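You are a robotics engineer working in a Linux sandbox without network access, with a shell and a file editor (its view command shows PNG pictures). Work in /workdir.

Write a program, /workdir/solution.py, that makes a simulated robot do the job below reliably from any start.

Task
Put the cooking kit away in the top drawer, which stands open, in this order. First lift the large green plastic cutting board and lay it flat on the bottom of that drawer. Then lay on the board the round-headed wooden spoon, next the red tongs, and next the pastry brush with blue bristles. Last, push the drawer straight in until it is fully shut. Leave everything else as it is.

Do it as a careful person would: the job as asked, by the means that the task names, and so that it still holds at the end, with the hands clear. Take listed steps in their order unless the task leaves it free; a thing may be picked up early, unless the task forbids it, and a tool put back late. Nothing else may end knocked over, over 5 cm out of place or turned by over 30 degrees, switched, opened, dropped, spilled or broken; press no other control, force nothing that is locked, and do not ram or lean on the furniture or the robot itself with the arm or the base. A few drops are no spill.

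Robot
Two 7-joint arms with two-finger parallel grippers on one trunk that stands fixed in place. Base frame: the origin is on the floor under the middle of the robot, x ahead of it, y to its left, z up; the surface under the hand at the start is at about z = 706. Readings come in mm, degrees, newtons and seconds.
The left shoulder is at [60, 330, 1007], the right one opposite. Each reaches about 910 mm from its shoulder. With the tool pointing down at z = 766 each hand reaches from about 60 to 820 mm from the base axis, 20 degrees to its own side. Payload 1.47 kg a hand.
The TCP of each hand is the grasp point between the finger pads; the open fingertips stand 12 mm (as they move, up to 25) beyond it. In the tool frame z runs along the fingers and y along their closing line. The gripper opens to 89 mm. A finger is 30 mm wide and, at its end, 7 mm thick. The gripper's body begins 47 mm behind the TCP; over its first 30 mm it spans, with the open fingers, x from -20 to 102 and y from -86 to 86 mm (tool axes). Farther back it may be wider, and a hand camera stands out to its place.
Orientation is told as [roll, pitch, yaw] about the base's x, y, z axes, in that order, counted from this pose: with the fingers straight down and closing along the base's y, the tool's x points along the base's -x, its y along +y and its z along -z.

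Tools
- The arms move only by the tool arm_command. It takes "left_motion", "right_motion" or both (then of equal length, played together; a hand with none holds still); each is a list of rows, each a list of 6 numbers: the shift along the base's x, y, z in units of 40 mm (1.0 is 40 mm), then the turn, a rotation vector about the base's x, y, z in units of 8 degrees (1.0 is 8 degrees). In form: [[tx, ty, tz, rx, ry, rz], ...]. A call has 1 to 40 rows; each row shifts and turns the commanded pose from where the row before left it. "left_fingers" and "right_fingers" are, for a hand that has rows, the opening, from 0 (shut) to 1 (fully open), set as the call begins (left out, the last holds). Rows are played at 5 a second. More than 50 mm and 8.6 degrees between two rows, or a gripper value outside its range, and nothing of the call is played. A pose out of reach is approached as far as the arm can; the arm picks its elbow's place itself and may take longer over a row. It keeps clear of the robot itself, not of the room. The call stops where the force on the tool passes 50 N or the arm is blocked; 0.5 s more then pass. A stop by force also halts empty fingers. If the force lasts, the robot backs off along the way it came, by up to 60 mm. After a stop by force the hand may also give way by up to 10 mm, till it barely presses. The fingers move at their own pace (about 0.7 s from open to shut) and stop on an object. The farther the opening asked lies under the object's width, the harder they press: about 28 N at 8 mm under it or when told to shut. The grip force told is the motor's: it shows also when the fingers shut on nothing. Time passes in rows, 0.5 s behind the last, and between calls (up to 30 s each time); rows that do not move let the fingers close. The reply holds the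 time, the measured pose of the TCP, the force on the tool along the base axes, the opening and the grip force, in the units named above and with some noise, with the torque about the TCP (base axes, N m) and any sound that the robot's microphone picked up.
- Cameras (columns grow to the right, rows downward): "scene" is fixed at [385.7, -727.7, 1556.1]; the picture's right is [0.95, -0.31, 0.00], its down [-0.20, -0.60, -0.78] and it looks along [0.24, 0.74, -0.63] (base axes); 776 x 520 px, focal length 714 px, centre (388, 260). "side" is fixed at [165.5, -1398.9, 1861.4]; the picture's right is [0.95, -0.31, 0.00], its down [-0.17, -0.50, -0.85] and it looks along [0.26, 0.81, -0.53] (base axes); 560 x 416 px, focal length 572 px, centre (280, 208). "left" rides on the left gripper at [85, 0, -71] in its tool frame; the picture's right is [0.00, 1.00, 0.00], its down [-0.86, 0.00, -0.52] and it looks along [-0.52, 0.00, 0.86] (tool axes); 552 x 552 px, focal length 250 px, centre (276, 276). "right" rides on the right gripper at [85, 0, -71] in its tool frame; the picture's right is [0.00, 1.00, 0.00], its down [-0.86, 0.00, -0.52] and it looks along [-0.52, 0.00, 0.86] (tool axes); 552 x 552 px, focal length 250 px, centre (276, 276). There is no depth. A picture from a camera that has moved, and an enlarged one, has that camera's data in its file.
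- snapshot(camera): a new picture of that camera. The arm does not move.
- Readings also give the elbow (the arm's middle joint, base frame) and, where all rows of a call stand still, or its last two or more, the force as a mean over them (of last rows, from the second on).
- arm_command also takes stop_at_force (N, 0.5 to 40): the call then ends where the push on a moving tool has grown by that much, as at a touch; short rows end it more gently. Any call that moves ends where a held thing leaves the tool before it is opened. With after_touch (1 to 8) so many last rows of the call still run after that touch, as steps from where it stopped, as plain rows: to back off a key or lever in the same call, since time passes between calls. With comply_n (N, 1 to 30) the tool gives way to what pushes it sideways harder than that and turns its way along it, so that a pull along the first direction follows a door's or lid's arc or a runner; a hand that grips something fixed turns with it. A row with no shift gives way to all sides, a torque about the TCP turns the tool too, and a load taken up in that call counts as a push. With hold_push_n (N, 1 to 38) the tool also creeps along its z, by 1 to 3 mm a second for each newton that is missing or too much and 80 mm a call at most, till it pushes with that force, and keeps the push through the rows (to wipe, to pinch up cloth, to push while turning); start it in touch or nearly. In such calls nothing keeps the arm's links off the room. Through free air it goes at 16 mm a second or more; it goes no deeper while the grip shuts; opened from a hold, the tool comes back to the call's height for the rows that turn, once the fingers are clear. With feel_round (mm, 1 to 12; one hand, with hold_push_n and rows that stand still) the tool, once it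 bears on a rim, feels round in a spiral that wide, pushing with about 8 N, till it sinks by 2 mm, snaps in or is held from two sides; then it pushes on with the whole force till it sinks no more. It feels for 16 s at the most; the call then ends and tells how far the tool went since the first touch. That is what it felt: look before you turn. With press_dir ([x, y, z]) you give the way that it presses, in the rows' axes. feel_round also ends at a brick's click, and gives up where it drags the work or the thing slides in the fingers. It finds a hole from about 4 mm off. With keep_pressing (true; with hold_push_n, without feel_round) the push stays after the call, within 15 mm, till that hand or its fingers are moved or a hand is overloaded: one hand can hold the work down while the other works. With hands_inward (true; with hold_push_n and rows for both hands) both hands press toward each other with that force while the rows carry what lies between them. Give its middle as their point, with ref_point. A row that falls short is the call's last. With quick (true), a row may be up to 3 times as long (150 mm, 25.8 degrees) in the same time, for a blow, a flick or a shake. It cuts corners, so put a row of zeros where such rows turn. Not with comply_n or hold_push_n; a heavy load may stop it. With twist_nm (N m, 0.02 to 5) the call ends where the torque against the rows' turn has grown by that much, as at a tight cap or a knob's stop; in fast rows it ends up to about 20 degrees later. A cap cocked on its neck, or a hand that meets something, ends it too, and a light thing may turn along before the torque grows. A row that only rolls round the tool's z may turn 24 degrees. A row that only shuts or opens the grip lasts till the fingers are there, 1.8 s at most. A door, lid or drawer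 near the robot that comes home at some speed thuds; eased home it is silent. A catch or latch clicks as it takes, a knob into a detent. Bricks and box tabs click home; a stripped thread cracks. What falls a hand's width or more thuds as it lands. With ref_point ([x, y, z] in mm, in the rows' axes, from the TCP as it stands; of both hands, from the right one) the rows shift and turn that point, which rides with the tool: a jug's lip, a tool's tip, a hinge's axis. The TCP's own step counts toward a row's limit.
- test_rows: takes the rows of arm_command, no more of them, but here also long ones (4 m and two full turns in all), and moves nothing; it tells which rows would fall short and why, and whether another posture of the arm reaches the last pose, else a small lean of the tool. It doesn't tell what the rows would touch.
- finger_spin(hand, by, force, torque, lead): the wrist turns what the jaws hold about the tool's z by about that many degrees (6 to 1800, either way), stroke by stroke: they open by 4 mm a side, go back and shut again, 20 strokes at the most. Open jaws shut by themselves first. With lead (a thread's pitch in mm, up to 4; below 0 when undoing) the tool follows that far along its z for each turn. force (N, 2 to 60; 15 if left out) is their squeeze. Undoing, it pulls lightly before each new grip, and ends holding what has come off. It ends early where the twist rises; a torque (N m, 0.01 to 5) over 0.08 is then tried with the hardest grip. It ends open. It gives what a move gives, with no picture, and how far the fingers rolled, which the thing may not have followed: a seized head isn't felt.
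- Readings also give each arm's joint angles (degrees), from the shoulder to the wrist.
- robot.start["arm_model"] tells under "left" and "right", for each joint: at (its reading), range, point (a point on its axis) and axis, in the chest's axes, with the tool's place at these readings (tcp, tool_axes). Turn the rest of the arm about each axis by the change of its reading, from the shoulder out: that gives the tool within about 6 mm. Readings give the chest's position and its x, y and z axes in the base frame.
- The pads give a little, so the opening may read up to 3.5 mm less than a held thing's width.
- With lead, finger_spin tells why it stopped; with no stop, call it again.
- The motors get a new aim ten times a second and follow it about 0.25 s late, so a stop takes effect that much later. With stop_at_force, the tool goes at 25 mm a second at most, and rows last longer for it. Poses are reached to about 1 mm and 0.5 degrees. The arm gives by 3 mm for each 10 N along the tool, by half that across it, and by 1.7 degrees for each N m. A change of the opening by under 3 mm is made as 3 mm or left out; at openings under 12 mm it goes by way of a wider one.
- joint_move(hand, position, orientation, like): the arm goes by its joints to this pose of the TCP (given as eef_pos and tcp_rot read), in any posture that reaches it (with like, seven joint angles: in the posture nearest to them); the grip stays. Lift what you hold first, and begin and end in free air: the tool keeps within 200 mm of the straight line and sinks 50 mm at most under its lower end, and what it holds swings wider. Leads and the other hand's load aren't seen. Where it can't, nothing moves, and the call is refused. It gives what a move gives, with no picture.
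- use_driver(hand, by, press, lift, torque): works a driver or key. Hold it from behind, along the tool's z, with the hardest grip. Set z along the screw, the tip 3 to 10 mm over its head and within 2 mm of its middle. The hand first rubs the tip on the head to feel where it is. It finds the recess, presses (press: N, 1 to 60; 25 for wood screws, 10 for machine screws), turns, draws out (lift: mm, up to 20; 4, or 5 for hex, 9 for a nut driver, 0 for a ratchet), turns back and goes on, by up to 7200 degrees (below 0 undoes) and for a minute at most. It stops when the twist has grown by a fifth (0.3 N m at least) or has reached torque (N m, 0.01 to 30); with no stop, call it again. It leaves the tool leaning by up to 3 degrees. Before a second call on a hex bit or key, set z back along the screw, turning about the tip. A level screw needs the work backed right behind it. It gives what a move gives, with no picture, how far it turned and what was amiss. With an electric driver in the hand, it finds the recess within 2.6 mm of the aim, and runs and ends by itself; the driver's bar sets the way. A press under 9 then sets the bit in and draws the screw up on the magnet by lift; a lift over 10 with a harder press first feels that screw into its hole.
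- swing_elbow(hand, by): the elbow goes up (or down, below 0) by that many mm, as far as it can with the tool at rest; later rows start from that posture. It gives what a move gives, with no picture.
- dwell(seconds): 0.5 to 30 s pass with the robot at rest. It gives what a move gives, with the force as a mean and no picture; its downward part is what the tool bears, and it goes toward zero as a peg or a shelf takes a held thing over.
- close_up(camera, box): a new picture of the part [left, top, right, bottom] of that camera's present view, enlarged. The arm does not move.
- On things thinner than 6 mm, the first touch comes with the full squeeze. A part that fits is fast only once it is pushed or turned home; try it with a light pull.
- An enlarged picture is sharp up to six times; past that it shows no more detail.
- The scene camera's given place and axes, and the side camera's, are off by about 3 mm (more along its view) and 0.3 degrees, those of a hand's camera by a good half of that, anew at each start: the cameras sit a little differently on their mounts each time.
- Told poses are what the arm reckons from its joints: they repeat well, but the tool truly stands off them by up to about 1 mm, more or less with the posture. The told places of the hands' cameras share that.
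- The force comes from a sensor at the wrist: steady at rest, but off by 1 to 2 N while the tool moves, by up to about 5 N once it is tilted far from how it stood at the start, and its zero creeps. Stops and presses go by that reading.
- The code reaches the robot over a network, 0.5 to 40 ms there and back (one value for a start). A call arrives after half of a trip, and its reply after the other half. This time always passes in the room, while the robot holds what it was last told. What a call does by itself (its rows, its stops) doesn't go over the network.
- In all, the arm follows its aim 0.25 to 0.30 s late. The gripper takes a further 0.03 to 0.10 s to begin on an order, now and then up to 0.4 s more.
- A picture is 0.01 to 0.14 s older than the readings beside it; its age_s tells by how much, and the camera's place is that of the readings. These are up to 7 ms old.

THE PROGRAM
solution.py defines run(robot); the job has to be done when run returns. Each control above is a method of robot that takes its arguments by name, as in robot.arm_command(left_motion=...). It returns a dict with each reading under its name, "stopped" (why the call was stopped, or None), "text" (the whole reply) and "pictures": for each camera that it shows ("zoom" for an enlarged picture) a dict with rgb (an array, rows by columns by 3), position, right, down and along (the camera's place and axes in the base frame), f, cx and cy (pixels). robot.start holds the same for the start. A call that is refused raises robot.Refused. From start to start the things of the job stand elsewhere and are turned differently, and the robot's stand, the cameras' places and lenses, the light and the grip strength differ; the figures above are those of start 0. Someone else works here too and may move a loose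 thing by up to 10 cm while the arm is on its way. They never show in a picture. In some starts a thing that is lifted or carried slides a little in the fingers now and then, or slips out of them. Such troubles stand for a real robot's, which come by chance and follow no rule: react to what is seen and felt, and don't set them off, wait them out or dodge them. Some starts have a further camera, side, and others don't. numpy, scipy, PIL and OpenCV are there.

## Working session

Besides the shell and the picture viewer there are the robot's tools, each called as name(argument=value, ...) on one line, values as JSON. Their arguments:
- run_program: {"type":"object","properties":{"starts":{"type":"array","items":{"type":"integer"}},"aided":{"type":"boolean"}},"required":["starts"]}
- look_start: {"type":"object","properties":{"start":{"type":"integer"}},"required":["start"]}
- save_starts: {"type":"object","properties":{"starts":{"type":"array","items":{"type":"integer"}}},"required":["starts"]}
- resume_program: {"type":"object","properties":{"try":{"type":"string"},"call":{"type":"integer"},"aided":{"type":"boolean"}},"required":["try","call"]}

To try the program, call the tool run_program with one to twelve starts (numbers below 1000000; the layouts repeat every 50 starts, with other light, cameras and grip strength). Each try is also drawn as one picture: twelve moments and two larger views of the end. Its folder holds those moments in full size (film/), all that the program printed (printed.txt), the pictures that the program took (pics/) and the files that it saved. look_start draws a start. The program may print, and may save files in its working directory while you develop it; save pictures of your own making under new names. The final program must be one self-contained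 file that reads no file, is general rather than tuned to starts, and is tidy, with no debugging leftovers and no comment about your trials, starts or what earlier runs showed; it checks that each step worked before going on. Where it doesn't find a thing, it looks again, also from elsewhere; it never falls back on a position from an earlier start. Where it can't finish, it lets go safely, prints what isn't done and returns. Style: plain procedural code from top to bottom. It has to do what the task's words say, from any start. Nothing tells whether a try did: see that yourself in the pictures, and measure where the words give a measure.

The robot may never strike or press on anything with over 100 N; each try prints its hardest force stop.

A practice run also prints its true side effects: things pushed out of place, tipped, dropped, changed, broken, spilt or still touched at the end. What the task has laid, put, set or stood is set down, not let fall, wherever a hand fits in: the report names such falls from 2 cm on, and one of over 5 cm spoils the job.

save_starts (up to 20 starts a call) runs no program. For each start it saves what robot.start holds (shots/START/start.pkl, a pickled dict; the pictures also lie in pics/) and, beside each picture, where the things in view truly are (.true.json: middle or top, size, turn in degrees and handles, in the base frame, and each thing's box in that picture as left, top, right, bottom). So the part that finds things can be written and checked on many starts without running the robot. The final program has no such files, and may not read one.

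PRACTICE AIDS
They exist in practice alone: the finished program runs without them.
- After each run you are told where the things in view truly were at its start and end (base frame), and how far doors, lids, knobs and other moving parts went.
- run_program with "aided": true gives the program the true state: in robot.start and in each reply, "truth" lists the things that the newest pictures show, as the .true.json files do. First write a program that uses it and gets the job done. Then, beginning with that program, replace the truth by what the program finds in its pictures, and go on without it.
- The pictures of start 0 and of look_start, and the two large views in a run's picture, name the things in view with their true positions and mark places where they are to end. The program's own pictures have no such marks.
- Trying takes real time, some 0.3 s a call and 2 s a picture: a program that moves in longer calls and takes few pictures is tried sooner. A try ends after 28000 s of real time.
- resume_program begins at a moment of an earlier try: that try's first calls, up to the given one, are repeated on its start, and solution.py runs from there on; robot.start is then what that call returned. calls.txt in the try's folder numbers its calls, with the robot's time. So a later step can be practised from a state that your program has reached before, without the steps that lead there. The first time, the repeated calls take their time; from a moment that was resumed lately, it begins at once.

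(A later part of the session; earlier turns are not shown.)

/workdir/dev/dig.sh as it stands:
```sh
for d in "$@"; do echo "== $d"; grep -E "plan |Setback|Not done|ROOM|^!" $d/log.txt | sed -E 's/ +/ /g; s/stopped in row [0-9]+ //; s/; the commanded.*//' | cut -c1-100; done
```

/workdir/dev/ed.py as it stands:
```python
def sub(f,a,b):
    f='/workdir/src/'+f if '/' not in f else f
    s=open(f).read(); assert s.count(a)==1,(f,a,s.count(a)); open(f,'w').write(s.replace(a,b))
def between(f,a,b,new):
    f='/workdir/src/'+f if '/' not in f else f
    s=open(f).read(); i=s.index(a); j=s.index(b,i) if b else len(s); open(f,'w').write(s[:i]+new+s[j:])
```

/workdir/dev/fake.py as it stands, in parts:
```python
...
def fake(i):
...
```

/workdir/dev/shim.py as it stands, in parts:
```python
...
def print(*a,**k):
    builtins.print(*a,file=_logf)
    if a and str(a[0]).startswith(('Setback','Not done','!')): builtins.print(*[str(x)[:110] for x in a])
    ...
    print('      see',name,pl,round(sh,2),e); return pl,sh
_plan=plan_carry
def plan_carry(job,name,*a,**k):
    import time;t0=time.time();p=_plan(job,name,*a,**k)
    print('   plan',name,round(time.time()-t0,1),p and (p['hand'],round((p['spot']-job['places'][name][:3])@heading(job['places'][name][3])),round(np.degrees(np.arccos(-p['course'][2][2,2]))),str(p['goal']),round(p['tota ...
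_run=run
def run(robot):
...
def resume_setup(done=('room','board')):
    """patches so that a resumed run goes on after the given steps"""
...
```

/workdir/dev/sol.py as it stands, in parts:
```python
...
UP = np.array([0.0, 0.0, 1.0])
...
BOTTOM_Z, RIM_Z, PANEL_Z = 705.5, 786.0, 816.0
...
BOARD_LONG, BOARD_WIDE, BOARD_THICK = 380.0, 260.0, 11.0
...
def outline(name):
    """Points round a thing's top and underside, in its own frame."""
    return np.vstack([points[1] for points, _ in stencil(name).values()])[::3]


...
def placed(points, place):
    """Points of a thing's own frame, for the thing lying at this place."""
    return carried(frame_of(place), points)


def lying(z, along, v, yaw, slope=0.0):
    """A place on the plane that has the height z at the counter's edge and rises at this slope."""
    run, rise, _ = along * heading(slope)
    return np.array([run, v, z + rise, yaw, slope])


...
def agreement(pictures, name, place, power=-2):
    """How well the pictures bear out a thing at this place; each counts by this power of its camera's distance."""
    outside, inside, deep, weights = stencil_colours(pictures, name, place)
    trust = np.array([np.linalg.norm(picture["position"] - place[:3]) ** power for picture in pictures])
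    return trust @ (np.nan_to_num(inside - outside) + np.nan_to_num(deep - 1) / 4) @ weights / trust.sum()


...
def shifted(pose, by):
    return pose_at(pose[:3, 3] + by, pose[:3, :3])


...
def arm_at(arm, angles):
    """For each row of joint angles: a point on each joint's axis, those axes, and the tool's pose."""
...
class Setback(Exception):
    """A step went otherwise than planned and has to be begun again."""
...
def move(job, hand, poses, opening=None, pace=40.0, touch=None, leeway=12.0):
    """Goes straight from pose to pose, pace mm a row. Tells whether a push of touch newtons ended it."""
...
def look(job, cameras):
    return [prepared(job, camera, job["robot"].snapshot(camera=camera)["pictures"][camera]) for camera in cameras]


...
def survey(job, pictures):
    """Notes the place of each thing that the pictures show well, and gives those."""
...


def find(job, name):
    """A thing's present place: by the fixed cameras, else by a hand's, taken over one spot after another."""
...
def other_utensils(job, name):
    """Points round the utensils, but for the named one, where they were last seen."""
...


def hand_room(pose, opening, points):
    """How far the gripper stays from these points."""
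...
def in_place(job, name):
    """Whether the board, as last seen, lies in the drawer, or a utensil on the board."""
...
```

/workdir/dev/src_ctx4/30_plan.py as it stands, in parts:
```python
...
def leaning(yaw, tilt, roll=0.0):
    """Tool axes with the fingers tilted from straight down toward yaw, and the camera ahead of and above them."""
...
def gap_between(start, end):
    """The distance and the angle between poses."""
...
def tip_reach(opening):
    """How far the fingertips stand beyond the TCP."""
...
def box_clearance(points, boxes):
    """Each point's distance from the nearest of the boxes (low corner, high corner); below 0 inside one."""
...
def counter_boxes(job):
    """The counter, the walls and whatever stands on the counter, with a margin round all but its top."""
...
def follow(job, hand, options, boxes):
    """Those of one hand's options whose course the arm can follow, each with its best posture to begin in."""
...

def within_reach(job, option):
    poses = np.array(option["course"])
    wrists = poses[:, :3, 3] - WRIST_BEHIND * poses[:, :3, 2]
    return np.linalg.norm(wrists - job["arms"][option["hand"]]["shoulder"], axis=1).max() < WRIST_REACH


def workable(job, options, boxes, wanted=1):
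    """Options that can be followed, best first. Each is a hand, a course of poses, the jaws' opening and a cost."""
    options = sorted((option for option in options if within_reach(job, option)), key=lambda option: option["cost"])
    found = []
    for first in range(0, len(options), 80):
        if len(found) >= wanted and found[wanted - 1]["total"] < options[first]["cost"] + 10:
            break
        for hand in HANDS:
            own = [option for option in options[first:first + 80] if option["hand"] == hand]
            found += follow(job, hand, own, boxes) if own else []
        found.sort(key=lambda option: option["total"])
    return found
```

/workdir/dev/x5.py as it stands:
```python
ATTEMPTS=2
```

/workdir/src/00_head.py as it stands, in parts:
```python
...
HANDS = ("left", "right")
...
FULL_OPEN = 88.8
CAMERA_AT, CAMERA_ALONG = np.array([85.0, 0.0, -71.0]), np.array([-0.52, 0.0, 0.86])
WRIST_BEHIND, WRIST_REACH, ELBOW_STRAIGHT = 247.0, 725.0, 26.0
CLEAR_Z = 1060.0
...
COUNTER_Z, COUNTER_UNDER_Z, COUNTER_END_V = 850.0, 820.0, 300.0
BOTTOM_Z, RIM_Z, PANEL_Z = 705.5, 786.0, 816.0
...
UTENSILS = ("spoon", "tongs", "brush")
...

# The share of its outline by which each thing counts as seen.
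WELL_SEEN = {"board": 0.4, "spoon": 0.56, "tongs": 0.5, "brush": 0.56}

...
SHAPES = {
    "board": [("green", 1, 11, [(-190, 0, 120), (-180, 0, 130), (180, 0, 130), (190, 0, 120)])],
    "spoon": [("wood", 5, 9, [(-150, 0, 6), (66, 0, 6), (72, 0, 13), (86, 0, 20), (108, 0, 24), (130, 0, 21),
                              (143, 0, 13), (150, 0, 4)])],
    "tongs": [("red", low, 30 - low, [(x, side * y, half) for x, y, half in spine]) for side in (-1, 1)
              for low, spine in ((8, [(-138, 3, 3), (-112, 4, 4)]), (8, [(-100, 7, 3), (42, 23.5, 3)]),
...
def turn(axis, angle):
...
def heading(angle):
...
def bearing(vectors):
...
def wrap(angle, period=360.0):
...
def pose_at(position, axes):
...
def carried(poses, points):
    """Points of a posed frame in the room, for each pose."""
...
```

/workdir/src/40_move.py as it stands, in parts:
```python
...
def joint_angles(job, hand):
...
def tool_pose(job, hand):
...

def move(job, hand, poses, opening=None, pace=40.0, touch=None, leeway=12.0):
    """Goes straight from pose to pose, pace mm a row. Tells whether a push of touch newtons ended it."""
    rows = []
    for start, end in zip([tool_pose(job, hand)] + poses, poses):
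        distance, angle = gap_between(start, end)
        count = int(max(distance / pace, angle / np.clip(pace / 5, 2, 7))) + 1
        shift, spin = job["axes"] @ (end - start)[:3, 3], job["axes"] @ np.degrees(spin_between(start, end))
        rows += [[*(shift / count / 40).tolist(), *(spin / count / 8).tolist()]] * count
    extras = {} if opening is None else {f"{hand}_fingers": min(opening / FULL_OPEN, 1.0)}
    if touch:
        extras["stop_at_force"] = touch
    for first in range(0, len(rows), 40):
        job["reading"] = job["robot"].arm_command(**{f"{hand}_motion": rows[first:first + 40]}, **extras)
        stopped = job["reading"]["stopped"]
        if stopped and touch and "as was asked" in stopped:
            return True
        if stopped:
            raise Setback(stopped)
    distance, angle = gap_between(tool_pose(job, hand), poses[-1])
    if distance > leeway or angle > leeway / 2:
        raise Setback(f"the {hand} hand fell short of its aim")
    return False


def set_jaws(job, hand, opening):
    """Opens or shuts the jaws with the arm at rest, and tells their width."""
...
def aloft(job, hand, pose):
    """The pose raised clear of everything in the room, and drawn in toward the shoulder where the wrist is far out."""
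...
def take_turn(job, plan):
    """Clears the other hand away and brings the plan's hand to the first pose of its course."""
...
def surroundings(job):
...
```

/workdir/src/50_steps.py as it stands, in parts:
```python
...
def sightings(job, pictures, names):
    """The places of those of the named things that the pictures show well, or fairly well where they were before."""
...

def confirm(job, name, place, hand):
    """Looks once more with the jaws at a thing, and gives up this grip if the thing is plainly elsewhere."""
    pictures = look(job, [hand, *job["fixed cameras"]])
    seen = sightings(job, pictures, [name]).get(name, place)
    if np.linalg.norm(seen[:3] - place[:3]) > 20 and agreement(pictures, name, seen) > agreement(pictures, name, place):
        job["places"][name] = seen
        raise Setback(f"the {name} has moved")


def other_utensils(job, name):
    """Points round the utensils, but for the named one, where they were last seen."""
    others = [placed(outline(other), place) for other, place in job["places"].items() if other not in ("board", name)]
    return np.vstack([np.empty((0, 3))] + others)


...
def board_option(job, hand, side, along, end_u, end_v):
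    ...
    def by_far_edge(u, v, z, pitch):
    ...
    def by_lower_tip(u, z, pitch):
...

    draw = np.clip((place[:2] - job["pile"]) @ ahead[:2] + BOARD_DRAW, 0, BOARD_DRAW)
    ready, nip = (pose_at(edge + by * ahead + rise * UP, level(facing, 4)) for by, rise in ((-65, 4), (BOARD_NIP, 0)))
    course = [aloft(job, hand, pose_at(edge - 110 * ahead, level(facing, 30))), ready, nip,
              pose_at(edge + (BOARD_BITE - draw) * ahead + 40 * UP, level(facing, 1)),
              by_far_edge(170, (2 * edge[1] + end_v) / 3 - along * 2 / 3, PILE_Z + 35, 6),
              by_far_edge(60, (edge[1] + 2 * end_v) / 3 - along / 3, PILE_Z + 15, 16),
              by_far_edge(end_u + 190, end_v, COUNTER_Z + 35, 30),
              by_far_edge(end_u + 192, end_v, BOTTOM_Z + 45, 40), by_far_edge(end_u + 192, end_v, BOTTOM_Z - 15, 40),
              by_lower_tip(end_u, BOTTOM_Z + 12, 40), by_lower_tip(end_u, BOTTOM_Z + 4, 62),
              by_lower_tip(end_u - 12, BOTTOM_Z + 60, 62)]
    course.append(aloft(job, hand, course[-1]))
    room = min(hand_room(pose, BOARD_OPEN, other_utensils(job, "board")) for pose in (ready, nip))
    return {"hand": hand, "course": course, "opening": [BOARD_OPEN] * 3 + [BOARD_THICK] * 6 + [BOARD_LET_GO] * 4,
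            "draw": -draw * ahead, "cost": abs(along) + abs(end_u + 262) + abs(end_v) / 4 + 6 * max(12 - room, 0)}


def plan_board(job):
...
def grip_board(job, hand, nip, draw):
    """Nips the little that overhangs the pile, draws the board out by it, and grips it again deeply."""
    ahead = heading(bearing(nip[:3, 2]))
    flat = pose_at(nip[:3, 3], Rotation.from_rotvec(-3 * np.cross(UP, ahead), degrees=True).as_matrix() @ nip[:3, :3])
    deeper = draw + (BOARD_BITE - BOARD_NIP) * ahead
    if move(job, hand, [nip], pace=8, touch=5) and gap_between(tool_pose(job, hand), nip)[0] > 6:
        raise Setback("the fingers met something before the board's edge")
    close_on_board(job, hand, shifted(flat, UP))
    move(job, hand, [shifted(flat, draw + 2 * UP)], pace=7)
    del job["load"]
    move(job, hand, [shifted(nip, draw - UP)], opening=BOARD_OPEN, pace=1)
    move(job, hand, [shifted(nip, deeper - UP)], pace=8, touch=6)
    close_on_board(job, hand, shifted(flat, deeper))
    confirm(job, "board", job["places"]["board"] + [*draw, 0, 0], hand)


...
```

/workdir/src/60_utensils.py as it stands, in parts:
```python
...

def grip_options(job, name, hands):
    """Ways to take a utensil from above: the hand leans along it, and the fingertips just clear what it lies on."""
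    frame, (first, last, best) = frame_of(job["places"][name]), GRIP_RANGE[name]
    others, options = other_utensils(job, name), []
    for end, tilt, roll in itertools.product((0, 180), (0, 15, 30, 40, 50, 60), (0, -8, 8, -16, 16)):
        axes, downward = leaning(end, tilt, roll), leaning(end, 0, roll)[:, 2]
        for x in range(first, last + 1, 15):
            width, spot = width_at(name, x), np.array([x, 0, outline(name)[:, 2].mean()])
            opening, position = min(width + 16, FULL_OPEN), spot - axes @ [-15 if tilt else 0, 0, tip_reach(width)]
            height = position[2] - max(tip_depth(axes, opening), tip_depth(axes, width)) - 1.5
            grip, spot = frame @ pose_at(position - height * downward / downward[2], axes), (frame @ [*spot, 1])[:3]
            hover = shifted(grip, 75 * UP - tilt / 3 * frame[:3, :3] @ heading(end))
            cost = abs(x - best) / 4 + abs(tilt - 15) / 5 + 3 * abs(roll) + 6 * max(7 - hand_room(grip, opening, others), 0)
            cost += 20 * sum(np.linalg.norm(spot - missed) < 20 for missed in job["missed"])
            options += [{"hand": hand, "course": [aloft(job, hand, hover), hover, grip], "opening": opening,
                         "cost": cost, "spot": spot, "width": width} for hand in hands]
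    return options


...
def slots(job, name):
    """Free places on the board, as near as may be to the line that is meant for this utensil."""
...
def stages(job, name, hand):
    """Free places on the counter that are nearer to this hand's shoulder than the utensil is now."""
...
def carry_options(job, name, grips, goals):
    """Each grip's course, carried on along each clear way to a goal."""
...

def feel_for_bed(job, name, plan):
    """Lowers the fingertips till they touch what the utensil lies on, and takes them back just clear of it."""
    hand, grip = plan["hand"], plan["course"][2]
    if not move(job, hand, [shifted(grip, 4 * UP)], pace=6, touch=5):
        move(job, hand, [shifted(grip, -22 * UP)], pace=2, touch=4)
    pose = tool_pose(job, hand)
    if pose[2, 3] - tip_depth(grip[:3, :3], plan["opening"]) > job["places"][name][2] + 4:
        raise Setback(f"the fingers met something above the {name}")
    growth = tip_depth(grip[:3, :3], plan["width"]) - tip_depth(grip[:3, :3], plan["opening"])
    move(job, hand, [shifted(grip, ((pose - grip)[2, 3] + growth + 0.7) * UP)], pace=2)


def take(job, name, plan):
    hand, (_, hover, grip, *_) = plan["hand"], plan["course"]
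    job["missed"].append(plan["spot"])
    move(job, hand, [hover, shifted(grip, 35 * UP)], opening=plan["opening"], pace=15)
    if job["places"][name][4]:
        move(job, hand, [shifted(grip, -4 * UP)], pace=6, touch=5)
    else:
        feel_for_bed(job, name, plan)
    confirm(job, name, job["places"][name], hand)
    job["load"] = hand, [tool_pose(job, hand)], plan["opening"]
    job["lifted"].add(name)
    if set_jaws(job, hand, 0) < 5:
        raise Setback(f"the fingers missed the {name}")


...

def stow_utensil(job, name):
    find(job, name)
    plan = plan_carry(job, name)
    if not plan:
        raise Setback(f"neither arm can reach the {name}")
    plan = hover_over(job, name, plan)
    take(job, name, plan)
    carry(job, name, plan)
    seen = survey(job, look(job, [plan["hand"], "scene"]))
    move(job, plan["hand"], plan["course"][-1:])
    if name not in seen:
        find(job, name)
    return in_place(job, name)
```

```bash
cd /workdir/dev; python3 - <<'E'
from ed import *
sub('50_steps.py','''              by_far_edge(end_u + 192, end_v, BOTTOM_Z + 45, 40), by_far_edge(end_u + 192, end_v, BOTTOM_Z - 15, 40),
              by_lower_tip(end_u, BOTTOM_Z + 12, 40), by_lower_tip(end_u, BOTTOM_Z + 4, 62),
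              by_lower_tip(end_u - 12, BOTTOM_Z + 60, 62)]''','''              by_far_edge(end_u + 200, end_v, BOTTOM_Z + 90, 40), by_far_edge(end_u + 238, end_v, BOTTOM_Z + 45, 40),
              by_far_edge(end_u + 238, end_v, BOTTOM_Z - 15, 40), by_lower_tip(end_u, BOTTOM_Z + 12, 40),
              by_lower_tip(end_u - 24, BOTTOM_Z + 4, 64), by_lower_tip(end_u - 38, BOTTOM_Z + 45, 68)]''')
sub('50_steps.py','[BOARD_THICK] * 6','[BOARD_THICK] * 7')
between('50_steps.py','def confirm','def other_utensils','''def confirm(job, name, hand):
    """Looks once more with the jaws at a thing, and gives up this grip if the thing is plainly elsewhere."""
    pictures, place = look(job, [hand, *job["fixed cameras"]]), job["places"][name]
    seen = sightings(job, pictures, [name]).get(name, place)
    gain = agreement(pictures, name, seen, 0) - agreement(pictures, name, place, 0)
    if np.linalg.norm(seen[:3] - place[:3]) > 20 and gain > 0.08:
        job["places"][name] = seen
        raise Setback(f"the {name} has moved")


''')
sub('50_steps.py','''    confirm(job, "board", job["places"]["board"] + [*draw, 0, 0], hand)''','''    confirm(job, "board", hand)''')
sub('50_steps.py','''    del job["load"]
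    move(job, hand, [shifted(nip, draw - UP)]''','''    del job["load"]
    job["places"]["board"] = job["places"]["board"] + [*draw, 0, 0]
    move(job, hand, [shifted(nip, draw - UP)]''')
sub('60_utensils.py','confirm(job, name, job["places"][name], hand)','confirm(job, name, hand)')
E
cd ..; echo 'STEPS={k:STEPS[k] for k in ("room","board")}' > dev/x5.py; ./mk dev/x5.py; cd dev; cat > t_board.py <<'E'
from fake import *
for i in range(int(sys.argv[1]),40,2):
    job=fake(i)
    try: p=plan_board(job); print(i,p['hand'][0],round(p['total']),end='; ')
    except Setback: print(i,'NONE',end='; ')
E
export OMP_NUM_THREADS=1; (python3 t_board.py 0 > /tmp/a.txt 2>&1 &  python3 t_board.py 1 > /tmp/b.txt 2>&1; wait); cat /tmp/a.txt /tmp/b.txt
```

```text
1313 solution.py
0 l 23; 2 l 23; 4 l 79; 6 l 23; 8 r 23; 10 l 29; 12 l 23; 14 l 23; 16 l 23; 18 l 23; 20 r 23; 22 r 23; 24 l 23; 26 l 23; 28 l 23; 30 r 23; 32 r 23; 34 l 28; 36 l 29; 38 r 23; 1 r 23; 3 l 23; 5 l 23; 7 l 23; 9 l 23; 11 r 23; 13 l 23; 15 l 23; 17 l 23; 19 l 23; 21 r 23; 23 r 23; 25 l 29; 27 r 23; 29 l 23; 31 r 23; 33 r 23; 35 r 23; 37 r 23; 39 l 23; 
```

run_program(starts=[18,22,38,4], aided=true)

```text
start 18: the program ran to its end; ended at 77 s after 37 calls; force stops 0; side effects: none; picture: runs/026_start18/film.png
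truly, at the start (base frame, mm): plastic board middle [870.0, 60.0, 917.0], turned -90.0 degrees; top linen unit drawer inside top [513.0, -49.0, 706.0], turned -90.0 degrees; wooden spoon middle [1080.0, -76.0, 858.0], turned 103.0 degrees; tongs middle [817.0, -238.0, 865.0], turned -176.0 degrees; pastry brush middle [790.0, -300.0, 857.0], turned 0.0 degrees; top linen unit drawer middle [445.0, -49.0, 725.0], slid to 450.0 (shut 0.0, open 495.0)
truly, at the end (base frame, mm): plastic board middle [532.0, -47.0, 711.0], turned -90.0 degrees; top linen unit drawer inside top [513.0, -49.0, 706.0], turned -90.0 degrees; wooden spoon middle [1080.0, -76.0, 858.0], turned 103.0 degrees; tongs middle [817.0, -238.0, 865.0], turned -176.0 degrees; pastry brush middle [790.0, -300.0, 857.0], turned 0.0 degrees; top linen unit drawer middle [446.0, -49.0, 725.0], slid to 450.0 (shut 0.0, open 495.0)
truly, parts that move: top linen unit drawer slides from 0 (shut) to 495 (open) mm: 450 at the start, 450 to 450 on the way, 450 at the end; soap dispenser pump slides from 0 (shut) to 13 (open) mm: -0 at the start, -0 to -0 on the way, -0 at the end; second linen unit drawer slides from 0 (shut) to 495 (open) mm: 0 at the start, 0 to 0 on the way, 0 at the end

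start 22: the program ran to its end; ended at 75 s after 37 calls; force stops 0; side effects: none; picture: runs/026_start22/film.png
truly, at the start (base frame, mm): plastic board middle [870.0, 10.0, 917.0], turned -90.0 degrees; top linen unit drawer inside top [513.0, -99.0, 706.0], turned -90.0 degrees; wooden spoon middle [1064.0, -189.0, 858.0], turned 110.0 degrees; tongs middle [694.0, -174.0, 865.0], turned 93.0 degrees; pastry brush middle [790.0, -350.0, 857.0], turned 0.0 degrees; top linen unit drawer middle [445.0, -99.0, 725.0], slid to 450.0 (shut 0.0, open 495.0)
truly, at the end (base frame, mm): plastic board middle [534.0, -99.0, 711.0], turned -90.0 degrees; top linen unit drawer inside top [513.0, -99.0, 706.0], turned -90.0 degrees; wooden spoon middle [1064.0, -189.0, 858.0], turned 110.0 degrees; tongs middle [694.0, -174.0, 865.0], turned 93.0 degrees; pastry brush middle [790.0, -350.0, 857.0], turned 0.0 degrees; top linen unit drawer middle [445.0, -99.0, 725.0], slid to 450.0 (shut 0.0, open 495.0)
truly, parts that move: top linen unit drawer slides from 0 (shut) to 495 (open) mm: 450 at the start, 450 to 450 on the way, 450 at the end; second linen unit drawer slides from 0 (shut) to 495 (open) mm: 0 at the start, 0 to 0 on the way, 0 at the end

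start 38: the program ran to its end; ended at 70 s after 36 calls; force stops 0; side effects: none; picture: runs/026_start38/film.png
truly, at the start (base frame, mm): plastic board middle [941.0, -290.0, 917.0], turned -135.0 degrees; top linen unit drawer inside top [611.0, -114.0, 706.0], turned -135.0 degrees; wooden spoon middle [958.0, -492.0, 858.0], turned -141.0 degrees; tongs middle [746.0, -379.0, 865.0], turned 104.0 degrees; pastry brush middle [600.0, -481.0, 856.0], turned 114.0 degrees; top linen unit drawer middle [563.0, -67.0, 725.0], slid to 450.0 (shut 0.0, open 495.0); glass tumbler middle [515.0, -611.0, 901.0], turned -135.0 degrees; glass tumbler middle [459.0, -676.0, 901.0], turned -135.0 degrees
truly, at the end (base frame, mm): plastic board middle [634.0, -135.0, 711.0], turned -135.0 degrees; top linen unit drawer inside top [611.0, -115.0, 706.0], turned -135.0 degrees; wooden spoon middle [958.0, -492.0, 858.0], turned -141.0 degrees; tongs middle [746.0, -379.0, 865.0], turned 104.0 degrees; pastry brush middle [600.0, -481.0, 856.0], turned 114.0 degrees; top linen unit drawer middle [563.0, -67.0, 725.0], slid to 449.9 (shut 0.0, open 495.0); glass tumbler middle [515.0, -611.0, 901.0], turned -135.0 degrees
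truly, parts that move: top linen unit drawer slides from 0 (shut) to 495 (open) mm: 450 at the start, 449.9 to 450 on the way, 449.9 at the end; soap dispenser pump slides from 0 (shut) to 13 (open) mm: -0 at the start, -0 to -0 on the way, -0 at the end; second linen unit drawer slides from 0 (shut) to 495 (open) mm: 0 at the start, 0 to 0 on the way, 0 at the end

start 4: the program ran to its end; ended at 79 s after 36 calls; force stops 0; side effects: none; picture: runs/026_start4/film.png
truly, at the start (base frame, mm): plastic board middle [870.0, 360.0, 917.0], turned -90.0 degrees; top linen unit drawer inside top [513.0, 251.0, 706.0], turned -90.0 degrees; wooden spoon middle [886.0, 182.0, 858.0], turned 13.0 degrees; tongs middle [825.0, 74.0, 865.0], turned 0.0 degrees; pastry brush middle [753.0, -76.0, 856.0], turned -175.0 degrees; top linen unit drawer middle [446.0, 251.0, 725.0], slid to 450.0 (shut 0.0, open 495.0); glass tumbler middle [796.0, -168.0, 901.0], turned -90.0 degrees; glass tumbler middle [802.0, -254.0, 901.0], turned -90.0 degrees
truly, at the end (base frame, mm): plastic board middle [533.0, 212.0, 711.0], turned -90.0 degrees; top linen unit drawer inside top [513.0, 251.0, 706.0], turned -90.0 degrees; wooden spoon middle [886.0, 182.0, 858.0], turned 13.0 degrees; tongs middle [825.0, 74.0, 865.0], turned 0.0 degrees; pastry brush middle [753.0, -76.0, 856.0], turned -175.0 degrees; top linen unit drawer middle [446.0, 251.0, 725.0], slid to 450.0 (shut 0.0, open 495.0)
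truly, parts that move: top linen unit drawer slides from 0 (shut) to 495 (open) mm: 450 at the start, 449.9 to 450 on the way, 450 at the end; soap dispenser pump slides from 0 (shut) to 13 (open) mm: -0 at the start, -0 to -0 on the way, -0 at the end; second linen unit drawer slides from 0 (shut) to 495 (open) mm: 0 at the start, 0 to 0 on the way, 0 at the end
```

```bash
cd /workdir; for s in 18 22 38 4; do echo "-- $s"; grep -E "\[(1[0-9]|2[0-9]|3[0-9])\] |see board" runs/026_start$s/log.txt | sed -E 's/ +/ /g; s/ q \[[^]]*\]//' | cut -c1-110 | grep -A6 "w 22\.[0-9]" | cut -c1-80; grep "see board" runs/026_start$s/log.txt | tail -1 | sed -E 's/ +/ /g'; done
```

```text
-- 18
 [27] 52s arm l [-187.3 -1. 855.7] t50 y-0 F [-0.7 -0.4 -5.7] w 22.7 2.2 
 [28] 53s arm l [-192.8 -0.1 882.2] t51 y-0 F [-0.6 0.3 -5.1] w 57.9 1.5 
 [29] 57s arm l [-255.8 -0.1 759.7] t50 y-1 F [-0.6 0.1 -4.7] w 57.9 1.5 
 [30] 61s arm l [-263.1 0.5 742.5] t26 y-1 F [-0.5 -0.2 -0.1] w 57.6 0.1 
 [31] 64s arm l [-274.3 -0.6 1059.9] t22 y-2 F [ 0. -0.4 0.2] w 57.6 0.1 
 [32] 67s joi l [-339.5 436.6 1236.8] t35 y-10 F [-0.3 0.3 0.2] w 57.6 0.0 like 
 [33] 69s arm l [-340.4 437.4 1236.9] t35 y-10 F [-0.1 -0.3 0. ] w 88.8 0.0 
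 see board [-135.5 1.3 705.5 89.9 0. ] 0.97 err [0.1 0.8] -0.4 true [-136.3 1.4 711. ] tilt 0 z [705.0, 716.0] @36
-- 22
 [28] 54s arm r [-187.4 0.3 862.9] t50 y0 F [-0.5 0. -5.7] w 22.7 1.8 
 [29] 56s arm r [-193.1 0.4 890.8] t51 y1 F [-1.1 -0.1 -5. ] w 58.3 1.5 
 [30] 59s arm r [-254.4 0.9 757.3] t50 y1 F [-0.6 0.3 -5.1] w 58.0 1.2 
 [31] 63s arm r [-263.7 0.1 744.6] t26 y1 F [-0.1 0. -0.2] w 57.6 0.1 
 [32] 67s arm r [-274.4 -0. 1059. ] t22 y2 F [ 0.2 -0. -0.1] w 57.6 0.1 
 [33] 68s joi r [-199.7 -13.5 1061.2] t30 y27 F [-0.1 0. -0.3] w 57.6 0.1 like [
 [34] 70s arm r [-200.8 -13. 1061.2] t30 y27 F [ 0.1 -0. -0.1] w 88.9 0.0 
 see board [-134.8 9.6 705.5 89.4 0. ] 0.99 err [-2.9 -2.2] -0.3 true [-132.6 6.6 711. ] tilt 0 z [705.0, 716.0] @36
-- 38
 [27] 51s arm r [-187.6 0.2 851.2] t50 y1 F [-0.2 -0.1 -4.8] w 22.4 2.0 
 [28] 53s arm r [-194.8 0.2 878.4] t51 y1 F [-0.4 0.4 -4.3] w 59.2 1.6 
 [29] 56s arm r [-253.6 -0.4 758.3] t50 y1 F [-0.4 -0.2 -3. ] w 59.2 1.2 
 [30] 59s arm r [-263.5 1. 744.7] t26 y1 F [ 0.1 -0.1 0.1] w 58.4 0.0 
 [31] 62s arm r [-277.4 -62.1 1059.3] t22 y1 F [ 0.3 0. -0.2] w 58.4 0.1 
 [32] 64s joi r [-185.9 -27. 1060.6] t30 y68 F [ 0.2 -1.1 1.5] w 58.4 0.0 like [
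 [33] 66s arm r [-185.7 -26.9 1061.4] t30 y68 F [ 0. -1. 1.5] w 88.4 0.0 
 see board [-124.8 5.1 705.5 89.9 0. ] 0.82 err [-1.6 2. ] -0.2 true [-126.8 3.5 711. ] tilt 0 z [705.0, 716.0] @35
-- 4
 [27] 54s arm l [-187.4 -51.2 851.6] t50 y-1 F [-0.8 -0.4 -4.7] w 22.4 2.3 
 [28] 55s arm l [-193.9 -50.3 878.1] t50 y-0 F [-0.6 0.4 -4.4] w 59.2 1.4 
 [29] 59s arm l [-254.8 -50.8 758. ] t50 y-1 F [ 0.6 -0.2 -5.4] w 58.8 1.0 
 [30] 63s arm l [-263.1 -49.3 743.6] t26 y-1 F [ 0.2 -0.3 -0.1] w 58.4 0.0 
 [31] 67s arm l [-274.4 -49. 1059.3] t22 y-1 F [-0.1 -0.2 0. ] w 58.4 0.0 
 [32] 72s joi l [-201.9 -41.1 1060.9] t30 y-17 F [0.2 0.1 0. ] w 58.4 0.0 like [
 [33] 73s arm l [-201.9 -41.1 1061. ] t30 y-17 F [ 0.2 -0.1 -0.1] w 88.4 0.1 
 see board [-128.9 -33.8 705.5 89.9 0. ] 0.99 err [-2.1 3.3] -0.2 true [-132.2 -35.9 711. ] tilt 0 z [705.0, 716.0] @35
```

```bash
cd /workdir/dev; cat > t_reach.py <<'E'
from fake import *
job=fake(0);arm=job['arms']['right']
q=np.random.uniform(arm['range'][:,0]+8,arm['range'][:,1]-8,(200000,7));q[:,3]=np.random.uniform(34,45,len(q))
P,_,T=arm_at(arm,q);W_=T[:,:3,3]-247*T[:,:3,2]-arm['shoulder']
d=np.linalg.norm(W_,axis=1);print(arm['shoulder'],arm['points'].round())
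for lo in range(-250,350,100):
    m=(W_[:,2]>lo)&(W_[:,2]<lo+100);print(lo,d[m].max().round(),np.linalg.norm(W_[m,:2],axis=1).max().round())
E
python3 t_reach.py
```

```text
[-610.3 -281.2 1006.9] [[-610. -281. 1007.]
 [-610. -281. 1007.]
 [-660. -415. 1263.]
 [-623. -386. 1285.]
 [-371. -171. 1404.]
 [-371. -171. 1404.]
 [-316. -119. 1306.]]
-250 722.0 704.0
-150 722.0 719.0
-50 722.0 721.0
50 722.0 720.0
150 721.0 705.0
250 722.0 676.0
```

```bash
cd /workdir/dev; cat >> t_reach.py <<'E'
print('tcp max',np.linalg.norm(T[:,:3,3]-arm['shoulder'],axis=1).max())
w=np.linalg.norm(T[:,:3,3]-arm['shoulder'],axis=1)
for b in (0,100,160): print(b,np.linalg.norm(T[:,:3,3]-b*T[:,:3,2]-arm['shoulder'],axis=1).max())
E
python3 t_reach.py | tail -4
python3 - <<'E'
from ed import *
sub('00_head.py','WRIST_BEHIND, WRIST_REACH, ELBOW_STRAIGHT = 247.0, 725.0, 26.0','WRIST_BEHIND, WRIST_REACH, TCP_REACH, ELBOW_STRAIGHT = 247.0, 725.0, 912.0, 26.0')
between('30_plan.py','def within_reach','def workable','''def within_reach(job, hand, poses):
    out = poses[..., :3, 3] - job["arms"][hand]["shoulder"]
    wrists = out - WRIST_BEHIND * poses[..., :3, 2]
    return np.linalg.norm(out, axis=-1).max() < TCP_REACH and np.linalg.norm(wrists, axis=-1).max() < WRIST_REACH


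''')
sub('30_plan.py','''    options = sorted((option for option in options if within_reach(job, option)), key=lambda option: option["cost"])
''','''    options = [option for option in options if within_reach(job, option["hand"], np.array(option["course"]))]
    options.sort(key=lambda option: option["cost"])
''')
sub('40_move.py','def move(job, hand, poses, opening=None, pace=40.0, touch=None, leeway=12.0):\n    """Goes straight from pose to pose, pace mm a row. Tells whether a push of touch newtons ended it."""',
 'def move(job, hand, poses, opening=None, pace=40.0, touch=None, press=None, leeway=12.0):\n    """Goes straight from pose to pose, pace mm a row, pressing down if asked. Tells whether a touch (N) ended it."""')
sub('40_move.py','''        extras["stop_at_force"] = touch
''','''        extras["stop_at_force"] = touch
    if press:
        extras.update(hold_push_n=press, press_dir=[0, 0, -1])
''')
s=open('/workdir/src/60_utensils.py').read()
i=s.index('def stow_utensil')
s=s[:i].rstrip()+'\n'
open('/workdir/src/60_utensils.py','w').write(s)
sub('60_utensils.py','"cost": cost, "spot": spot, "width": width} for hand in hands]','"cost": cost, "takes": name, "spot": spot, "width": width} for hand in hands]')
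between('60_utensils.py','def plan_carry','def feel_for_bed','''def best_beginnings(job, options, hand, count):
    """The options that can be followed best; with a hand given, from where that hand stands."""
    for option in options if hand else ():
        option["course"][0], option["posture"] = tool_pose(job, hand), joint_angles(job, hand)
        distance, angle = gap_between(*option["course"][:2])
        option["cost"] += min(distance / 5 + angle, 25)
    best = workable(job, options, surroundings(job), wanted=count)[:count]
    return best if hand else [{key: value for key, value in option.items() if key != "posture"} for option in best]


def plan_carry(job, name, hand=None):
    """The best way to lay a utensil on the board, else nearer by."""
    grips, boxes = best_beginnings(job, grip_options(job, name, [hand] if hand else HANDS), hand, 24), surroundings(job)
    plans = workable(job, carry_options(job, name, grips, slots(job, name)), boxes)
    for own in HANDS if not plans else ():
        own_grips = [grip for grip in grips if grip["hand"] == own]
        plans += workable(job, carry_options(job, name, own_grips, stages(job, name, own)), boxes) if own_grips else []
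    return min(plans, key=lambda plan: plan["total"], default=None)


''')
between('60_utensils.py','def take(',None,'''def take(job, plan):
    name, hand, (_, hover, grip, *_) = plan["takes"], plan["hand"], plan["course"]
    move(job, hand, [hover, shifted(grip, 35 * UP)], opening=plan["opening"], pace=15)
    if job["places"][name][4]:
        move(job, hand, [shifted(grip, -4 * UP)], pace=6, touch=5)
    else:
        feel_for_bed(job, name, plan)
    confirm(job, name, hand)
    job["load"] = hand, [tool_pose(job, hand), *plan["course"][3:-2]], plan["opening"]
    job["lifted"].add(name)
    if set_jaws(job, hand, 0) < 5:
        raise Setback(f"the fingers missed the {name}")
    move(job, hand, [plan["course"][3]], pace=8)


def set_down(job, plan):
    """Lowers the held utensil the last bit by touch, lets it go, and leaves the open hand over it."""
    name, hand, (down, away, _) = plan["takes"], plan["hand"], plan["course"][-3:]
    move(job, hand, [shifted(down, -8 * UP)], pace=3, touch=4)
    set_jaws(job, hand, plan["opening"])
    del job["load"]
    job["places"][name] = plan["goal"]
    job["lifted"].remove(name)
    move(job, hand, [shifted(down, 35 * UP)], pace=12)
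    move(job, hand, [away])


def carry(job, plan):
    hand, (gate, *way, down) = plan["hand"], plan["course"][4:-2]
    take(job, plan)
    move(job, hand, [gate], pace=25)
    if not follow(job, hand, [dict(plan, course=[gate, *way, down], posture=joint_angles(job, hand))], surroundings(job)):
        raise Setback(f"the {hand} arm has come into a posture from which it can't go on")
    move(job, hand, way + [shifted(down, 14 * UP)], pace=25)
    set_down(job, plan)
''')
open('/workdir/src/65_fetch.py','w').write('''

# ---------------------------------------------------------------- drawing in a utensil that the jaws can't take

def spots_on(job, name):
    """Points along a utensil's top."""
    spots = [(x, np.interp(x, *np.array(spine).T[:2]), high + 4) for _, _, high, spine in SHAPES[name]
             for x in np.linspace(spine[0][0] + 12, spine[-1][0] - 12, (spine[-1][0] - spine[0][0]) // 25)]
    return placed(np.array(spots), job["places"][name])


def trail(place, spot, pull):
    """The places that a utensil passes when one spot of it is drawn over its bed, and the rest trails behind."""
    places, step = [place], pull / 5
    for done in range(5):
        lever = spot + done * step - places[-1][:3]
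        spin = np.degrees(np.cross(lever, step)[2] / (lever @ lever + GYRATION ** 2))
        places.append(np.array([*(spot + (done + 1) * step - turn("z", spin) @ lever), places[-1][3] + spin, 0]))
    return places


def pulls(job, name, spot, slant):
    """The best pulls on a spot, at most slant off square to the utensil, each with what awkwardness it adds."""
    start, others, boxes, found = job["places"][name], other_utensils(job, name), surroundings(job), []
    for way, length in itertools.product(range(0, 360, 15), (40, 70, 110, 160)):
        places = trail(start, spot, length * heading(way))
        off_counter = start[2] > RIM_Z and places[-1][0] < 60
        if off_counter or max(abs(wrap(way - place[3] - 90, 180)) for place in places[:3]) > slant:
            continue
        points = np.array([placed(outline(name), place) for place in places])
        room = box_clearance(points + 50 * UP, boxes).min(axis=1)
        gaps = np.array([cdist(at, others).min(initial=np.inf) for at in points])
        if room.min() > min(room[0] - 3, 5) and gaps.min() > min(gaps[0] - 3, 5):
            awkward = [min(np.linalg.norm(points[i] - arm["shoulder"], axis=1).min()
                           + abs(wrap(places[i][3] - bearing(places[i][:3] - arm["shoulder"]), 180))
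                           for arm in job["arms"].values()) - 3 * room[i] - min(gaps[i], 30) for i in (0, -1)]
            found.append((length * heading(way), (awkward[1] - awkward[0]) / 3))
    return sorted((pull for pull in found if pull[1] < -6), key=lambda pull: pull[1])[:6]


def plan_drag(job, name, hand=None):
    """The best way to press the shut fingers' tips on a utensil and draw it to a better place."""
    touches, spots, others = [], spots_on(job, name), other_utensils(job, name)
    for own, index, aside, tilt in itertools.product([hand] if hand else HANDS, range(len(spots)), (0, -30, 30, -60, 60),
                                                     (20, 40, 55, 68)):
        yaw, spot = bearing(spots[index] - job["arms"][own]["shoulder"]) + aside, spots[index]
        down = pose_at(spot - leaning(yaw, tilt) @ [-15, 0, tip_reach(0)], leaning(yaw, tilt))
        hover = shifted(down, 75 * UP - tilt / 3 * heading(yaw))
        cost = abs(aside) / 6 + tilt / 10 + 6 * max(7 - hand_room(down, 0, others), 0) + penalty(job, spot)
        touches.append({"hand": own, "course": [aloft(job, own, hover), hover, down], "opening": 0, "cost": cost,
                        "takes": name, "spot": spot, "index": index})
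    touches, options = best_beginnings(job, touches, hand, 60), []
    ways = {index: pulls(job, name, spots[index], 90) for index in {touch["index"] for touch in touches}}
    for touch in touches:
        for pull, cost in ways[touch["index"]]:
            drawn = shifted(touch["course"][2], pull)
            course = [drawn, shifted(drawn, 75 * UP), aloft(job, touch["hand"], drawn)]
            cost += touch["total"] + 6 * max(7 - hand_room(drawn, 0, others), 0)
            options.append(dict(touch, course=touch["course"] + course, cost=cost))
    return next(iter(workable(job, options, surroundings(job))), None)


def drag(job, plan):
    hand, (_, hover, down, drawn, away, _) = plan["hand"], plan["course"]
    move(job, hand, [hover, shifted(down, 20 * UP)], opening=0, pace=12)
    move(job, hand, [shifted(down, -20 * UP)], pace=3, touch=4)
    move(job, hand, [shifted(tool_pose(job, hand), (drawn - down)[:3, 3])], pace=6, press=5, leeway=25)
    move(job, hand, [away], pace=15)


def rake_holds(job, name, hand):
    """Grips at the very end of another utensil on the counter, with the rest of it ahead of the fingers."""
    options = []
    for tool in (other for other in UTENSILS if other != name and other in job["places"]):
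        place = job["places"][tool]
        ends = placed(np.array([(x, 0, outline(tool)[:, 2].mean()) for x in np.sort(outline(tool)[:, 0])[[0, -1]]]), place)
        for option in grip_options(job, tool, [hand] if hand else HANDS) if place[2] == COUNTER_Z else ():
            grip = option["course"][2]
            near, far = sorted(carried(np.linalg.inv(grip), ends), key=lambda end: end[2])
            if grip[2, 2] > -0.7 and np.linalg.norm(near) < 45:
                options.append(dict(option, tip=far, goal=place, cost=option["cost"] / 3 - far[2] / 4))
    return [hold for tool in UTENSILS for hold in best_beginnings(job, [o for o in options if o["takes"] == tool], hand, 3)]


def plan_rake(job, name, hand=None):
    """The best way to take another utensil by its end, turn it over so that it points down, and rake with it."""
    holds, strokes, options = rake_holds(job, name, hand), [], []
    ways = [(spot, *way) for spot in spots_on(job, name) for way in pulls(job, name, spot, 35)[:2]] if holds else []
    for hold, tilt, roll in itertools.product(holds, (70, 80, 90), (-175, -150, -125, 125, 150, 175)):
        own, lean = hold["hand"], leaning(0, tilt) @ turn("z", roll)
        for spot, pull, cost in ways if (lean @ hold["tip"])[2] < -0.4 * np.linalg.norm(hold["tip"]) else ():
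            tip = np.array([*(spot - 24 * pull / np.linalg.norm(pull))[:2], COUNTER_Z - 2])
            yaw = bearing(tip - job["arms"][own]["shoulder"]) - bearing(lean @ (hold["tip"] + [0, 0, WRIST_BEHIND]))
            down = pose_at(tip - turn("z", yaw) @ lean @ hold["tip"], turn("z", yaw) @ lean)
            if within_reach(job, own, down):
                strokes.append((hold, down, pull, roll, cost + hold["total"]))
    for hold, down, pull, roll, cost in strokes:
        own, grip = hold["hand"], hold["course"][2]
        high, poised = (shifted(aloft(job, own, pose), 60 * UP) for pose in (grip, down))
        half = pose_at((high + poised)[:3, 3] / 2, poised[:3, :3] @ turn("z", -roll / 2))
        stroke = [shifted(down, 45 * UP), down, shifted(down, pull), shifted(down, pull + 45 * UP)]
        course = [shifted(grip, 50 * UP), high, half, poised, *stroke, poised, half, high, shifted(grip, 50 * UP), grip]
        tool = carried(np.linalg.inv(grip), placed(outline(hold["takes"]) * [1, 0.3, 1], hold["goal"]))
        swept = np.array([between(start, end, share) for start, end in zip(course, course[1:7]) for share in (0.3, 0.7, 1)])
        others = other_utensils(job, hold["takes"])
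        if box_clearance(carried(swept, tool), counter_boxes(job)[2:]).min() > 8 and hand_room(down, 0, others) > 8:
            options.append(dict(hold, course=hold["course"] + course + hold["course"][1:2] + [aloft(job, own, grip)], cost=cost))
    return next(iter(workable(job, options, surroundings(job))), None)


def rake(job, plan):
    hand, (high, half, poised, above, down, drawn, up) = plan["hand"], plan["course"][4:11]
    take(job, plan)
    move(job, hand, [high, half, poised, above], pace=25)
    move(job, hand, [down, drawn], pace=5, touch=8)
    move(job, hand, [up], pace=12)
    move(job, hand, [*plan["course"][11:-3], shifted(plan["course"][-3], 14 * UP)], pace=25)
    set_down(job, plan)


# ---------------------------------------------------------------- laying a utensil on the board

def hover_over(job, name, plan, planner):
    """Goes over what is to be touched and looks, till the plan made from that look begins right where the hand is."""
    hand = plan["hand"]
    take_turn(job, plan)
    for _ in range(4):
        move(job, hand, [plan["course"][1]], opening=FULL_OPEN)
        if plan["takes"] not in survey(job, look(job, [hand, "scene"])):
            raise Setback(f"the {plan['takes']} can't be seen in its last place")
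        plan = planner(job, name, hand)
        if not plan:
            break
        if gap_between(*plan["course"][:2])[0] < 25:
            return plan
    raise Setback(f"the {name} can't be got at from here")


def stow_utensil(job, name):
    find(job, name)
    for planner, action in ((plan_carry, carry), (plan_drag, drag), (plan_rake, rake)):
        if plan := planner(job, name):
            break
    else:
        raise Setback(f"neither arm can reach the {name}")
    try:
        plan = hover_over(job, name, plan, planner)
        action(job, plan)
    except Setback:
        job["missed"].append(plan["spot"])
        raise
    set_jaws(job, plan["hand"], FULL_OPEN)
    seen = survey(job, look(job, [plan["hand"], "scene"]))
    move(job, plan["hand"], plan["course"][-1:])
    if name not in seen:
        find(job, name)
    return in_place(job, name)
''')
sub('60_utensils.py','''            cost += 20 * sum(np.linalg.norm(spot - missed) < 20 for missed in job["missed"])
''','''            cost += penalty(job, spot)
''')
sub('60_utensils.py','def grip_options','''def penalty(job, spot):
    """What it costs to try again where tries have failed before."""
    return 20 * sum(np.linalg.norm(spot - missed) < 20 for missed in job["missed"])


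def grip_options''')
sub('00_head.py','\n# The share of its outline','GYRATION = 85.0\n\n# The share of its outline')
s=open('/workdir/dev/shim.py').read()
i=s.index('_plan=plan_carry');j=s.index('_run=run')
s=s[:i]+'''def _wrap_planner(f):
    def g(job,name,*a,**k):
        import time;t0=time.time();p=f(job,name,*a,**k); n=p and p['takes']
        print('   plan',f.__name__[5:],name,round(time.time()-t0,1),p and (p['hand'],n,round((p['spot']-job['places'][n][:3])@heading(job['places'][n][3])),round(np.degrees(np.arccos(-p['course'][2][2,2]))),str(p['goal'][:4]) if f.__name__=='plan_carry' else str((p['course'][9]-p['course'][8] if 'tip' in p else p['course'][3]-p['course'][2])[:2,3]),round(p['total'])));return p
    return g
plan_carry,plan_drag,plan_rake=map(_wrap_planner,(plan_carry,plan_drag,plan_rake))
'''+s[j:]
open('/workdir/dev/shim.py','w').write(s)
E
cd ..; ./mk; cd dev; cat > t_fetch.py <<'E'
from fake import *
for a in sys.argv[1:]:
    i,n,*pl=a.split(':'); job=fake(int(i)); job['places']['board']=np.array([-130,0,705.5,90.,0])
    for m in UTENSILS[:UTENSILS.index(n)]: job['places'][m]=slots(job,m)[0][0]
    if pl: job['places'][n]=lying(850,*map(float,pl))
    print(a)
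    for k in range(6):
        pl=job['places'][n]
        for f in (plan_carry,plan_drag,plan_rake):
            t=time.time();p=f(job,n)
            if p: break
            print('     no',f.__name__,round(time.time()-t))
        if not p: break
        C=p['course'];m=p['takes']
        out=f"   {f.__name__} {p['hand']} {m} x{(p['spot']-job['places'][m][:3])@heading(job['places'][m][3]):.0f} t{np.degrees(np.arccos(-C[2][2,2])):.0f} c{p['total']:.0f} {time.time()-t:.0f}s"
        if f is plan_carry: new=p['goal']
        elif f is plan_drag: pull=(C[3]-C[2])[:3,3]; new=trail(pl,p['spot'],pull)[-1]; out+=f' pull {pull}'
        else:
            pull=(C[9]-C[8])[:3,3]; tip=carried(C[8],p['tip'][None])[0]; sp=tip+24*pull/np.linalg.norm(pull); new=trail(pl,sp,pull)[-1]
            d=C[8][:3,:3]@p['tip']; out+=f" tip {tip} pull {pull} pitch {np.degrees(np.arcsin(-d[2]/np.linalg.norm(d))):.0f} tilt {np.degrees(np.arccos(-C[8][2,2])):.0f} xz {C[8][2,0]:.2f}"
        print(out,'->',new[:4],flush=True); job['places'][n]=new
        if new[2]<800: break
E
export OMP_NUM_THREADS=1; (python3 t_fetch.py 38:spoon 35:tongs 25:spoon:223:-10:-6 16:spoon > /tmp/a.txt 2>&1 &  python3 t_fetch.py 18:spoon 22:spoon > /tmp/b.txt 2>&1; wait); cat /tmp/a.txt /tmp/b.txt
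```

```text
tcp max 903.9230549314528
0 903.9230549314528
100 810.9940002272231
160 761.1787149321748
1452 solution.py
38:spoon
     no plan_carry 0
   plan_drag right spoon x113 t55 c-8 1s pull [-49.5 -49.5   0. ] -> [ 330.1  -76.6  850.  -108.4]
   plan_carry right spoon x70 t31 c95 1s -> [-78.    0.  716.5 -90. ]
35:tongs
     no plan_carry 1
   plan_drag right tongs x96 t40 c-110 2s pull [-138.6  -80.     0. ] -> [118.  -90.4 850.  185.5]
   plan_carry right tongs x20 t15 c16 2s -> [-156.     0.   716.5   90. ]
25:spoon:223:-10:-6
     no plan_carry 1
   plan_drag left spoon x-63 t68 c-15 1s pull [-154.5  -41.4    0. ] -> [ 68.3 -37.2 850.    7. ]
   plan_carry left spoon x25 t15 c18 2s -> [-78.    0.  716.5  90. ]
16:spoon
     no plan_carry 0
     no plan_drag 0
   plan_rake right tongs x125 t60 c-73 4s tip [382.6 -69.5 848. ] pull [-35.  -60.6   0. ] pitch 25 tilt 80 xz -0.56 -> [ 348.1 -151.3  850.    -1.8]
   plan_carry right spoon x-140 t60 c87 3s -> [ 130.  -120.   850.    -1.8]
   plan_carry right spoon x25 t40 c47 2s -> [-78.    0.  716.5  90. ]
18:spoon
     no plan_carry 0
     no plan_drag 0
   plan_rake right tongs x125 t60 c-67 5s tip [ 458.6 -143.2  848. ] pull [-154.5   41.4    0. ] pitch 24 tilt 80 xz -0.56 -> [348.3  -5.1 850.   53.3]
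     no plan_carry 0
   plan_drag right spoon x-138 t55 c1 1s pull [-154.5   41.4    0. ] -> [243.7 -35.5 850.   16.3]
   plan_carry right spoon x-35 t40 c69 2s -> [-78.    0.  716.5  90. ]
22:spoon
     no plan_carry 0
     no plan_drag 0
   plan_rake right tongs x-85 t50 c-87 3s tip [ 448.  -172.5  848. ] pull [-160.    0.    0.] pitch 28 tilt 80 xz -0.56 -> [310.7 -98.1 850.   57.9]
     no plan_carry 0
   plan_drag right spoon x-138 t55 c-69 1s pull [-154.5   41.4    0. ] -> [ 213.2 -128.5  850.    19.1]
   plan_carry right spoon x-20 t30 c43 2s -> [-78.    0.  716.5  90. ]
```

```bash
cd /workdir; cat > dev/x6.py <<'E'
STEPS={k:STEPS[k] for k in ("room","board","spoon")}
ATTEMPTS=6
resume_setup()
E
./mk dev/x6.py; sed -i 's/|^!"/|^!|Done: lay"/' dev/dig.sh
```

```text
1455 solution.py
```

resume_program(try="026_start38", call=36, aided=true)

```text
start 38: the program ran to its end; ended at 149 s after 39 calls; force stops 0; side effects: none; picture: runs/027_start38/film.png
truly, at the start (base frame, mm): plastic board middle [941.0, -290.0, 917.0], turned -135.0 degrees; top linen unit drawer inside top [611.0, -114.0, 706.0], turned -135.0 degrees; wooden spoon middle [958.0, -492.0, 858.0], turned -141.0 degrees; tongs middle [746.0, -379.0, 865.0], turned 104.0 degrees; pastry brush middle [600.0, -481.0, 856.0], turned 114.0 degrees; top linen unit drawer middle [563.0, -67.0, 725.0], slid to 450.0 (shut 0.0, open 495.0); glass tumbler middle [515.0, -611.0, 901.0], turned -135.0 degrees; glass tumbler middle [459.0, -676.0, 901.0], turned -135.0 degrees
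truly, at the end (base frame, mm): plastic board middle [631.0, -132.0, 711.0], turned -135.0 degrees; top linen unit drawer inside top [611.0, -114.0, 706.0], turned -135.0 degrees; wooden spoon middle [670.0, -173.0, 724.0], turned -135.0 degrees; tongs middle [746.0, -379.0, 865.0], turned 104.0 degrees; pastry brush middle [600.0, -481.0, 856.0], turned 114.0 degrees; top linen unit drawer middle [563.0, -67.0, 725.0], slid to 450.0 (shut 0.0, open 495.0); glass tumbler middle [515.0, -611.0, 901.0], turned -135.0 degrees
truly, parts that move: top linen unit drawer slides from 0 (shut) to 495 (open) mm: 450 at the start, 449.9 to 450 on the way, 450 at the end; soap dispenser pump slides from 0 (shut) to 13 (open) mm: -0 at the start, -0 to -0 on the way, -0 at the end; second linen unit drawer slides from 0 (shut) to 495 (open) mm: 0 at the start, 0 to 0 on the way, 0 at the end; third linen unit drawer slides from 0 (shut) to 495 (open) mm: 0 at the start, 0 to 0 on the way, 0 at the end
```

resume_program(try="026_start18", call=37, aided=true)

```text
start 18: the program ran to its end; ended at 268 s after 80 calls; force stops 0; side effects: towel was pushed out of place; picture: runs/028_start18/film.png
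truly, at the start (base frame, mm): plastic board middle [870.0, 60.0, 917.0], turned -90.0 degrees; top linen unit drawer inside top [513.0, -49.0, 706.0], turned -90.0 degrees; wooden spoon middle [1080.0, -76.0, 858.0], turned 103.0 degrees; tongs middle [817.0, -238.0, 865.0], turned -176.0 degrees; pastry brush middle [790.0, -300.0, 857.0], turned 0.0 degrees; top linen unit drawer middle [445.0, -49.0, 725.0], slid to 450.0 (shut 0.0, open 495.0)
truly, at the end (base frame, mm): plastic board middle [532.0, -47.0, 711.0], turned -90.0 degrees; top linen unit drawer inside top [513.0, -49.0, 706.0], turned -90.0 degrees; wooden spoon middle [589.0, -49.0, 724.0], turned 90.0 degrees; tongs middle [821.0, -245.0, 865.0], turned -179.0 degrees; pastry brush middle [790.0, -300.0, 857.0], turned 0.0 degrees; top linen unit drawer middle [446.0, -49.0, 725.0], slid to 449.9 (shut 0.0, open 495.0)
truly, parts that move: top linen unit drawer slides from 0 (shut) to 495 (open) mm: 450 at the start, 449.9 to 450 on the way, 449.9 at the end; soap dispenser pump slides from 0 (shut) to 13 (open) mm: -0 at the start, -0 to -0 on the way, -0 at the end; second linen unit drawer slides from 0 (shut) to 495 (open) mm: 0 at the start, 0 to 0 on the way, 0 at the end
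```

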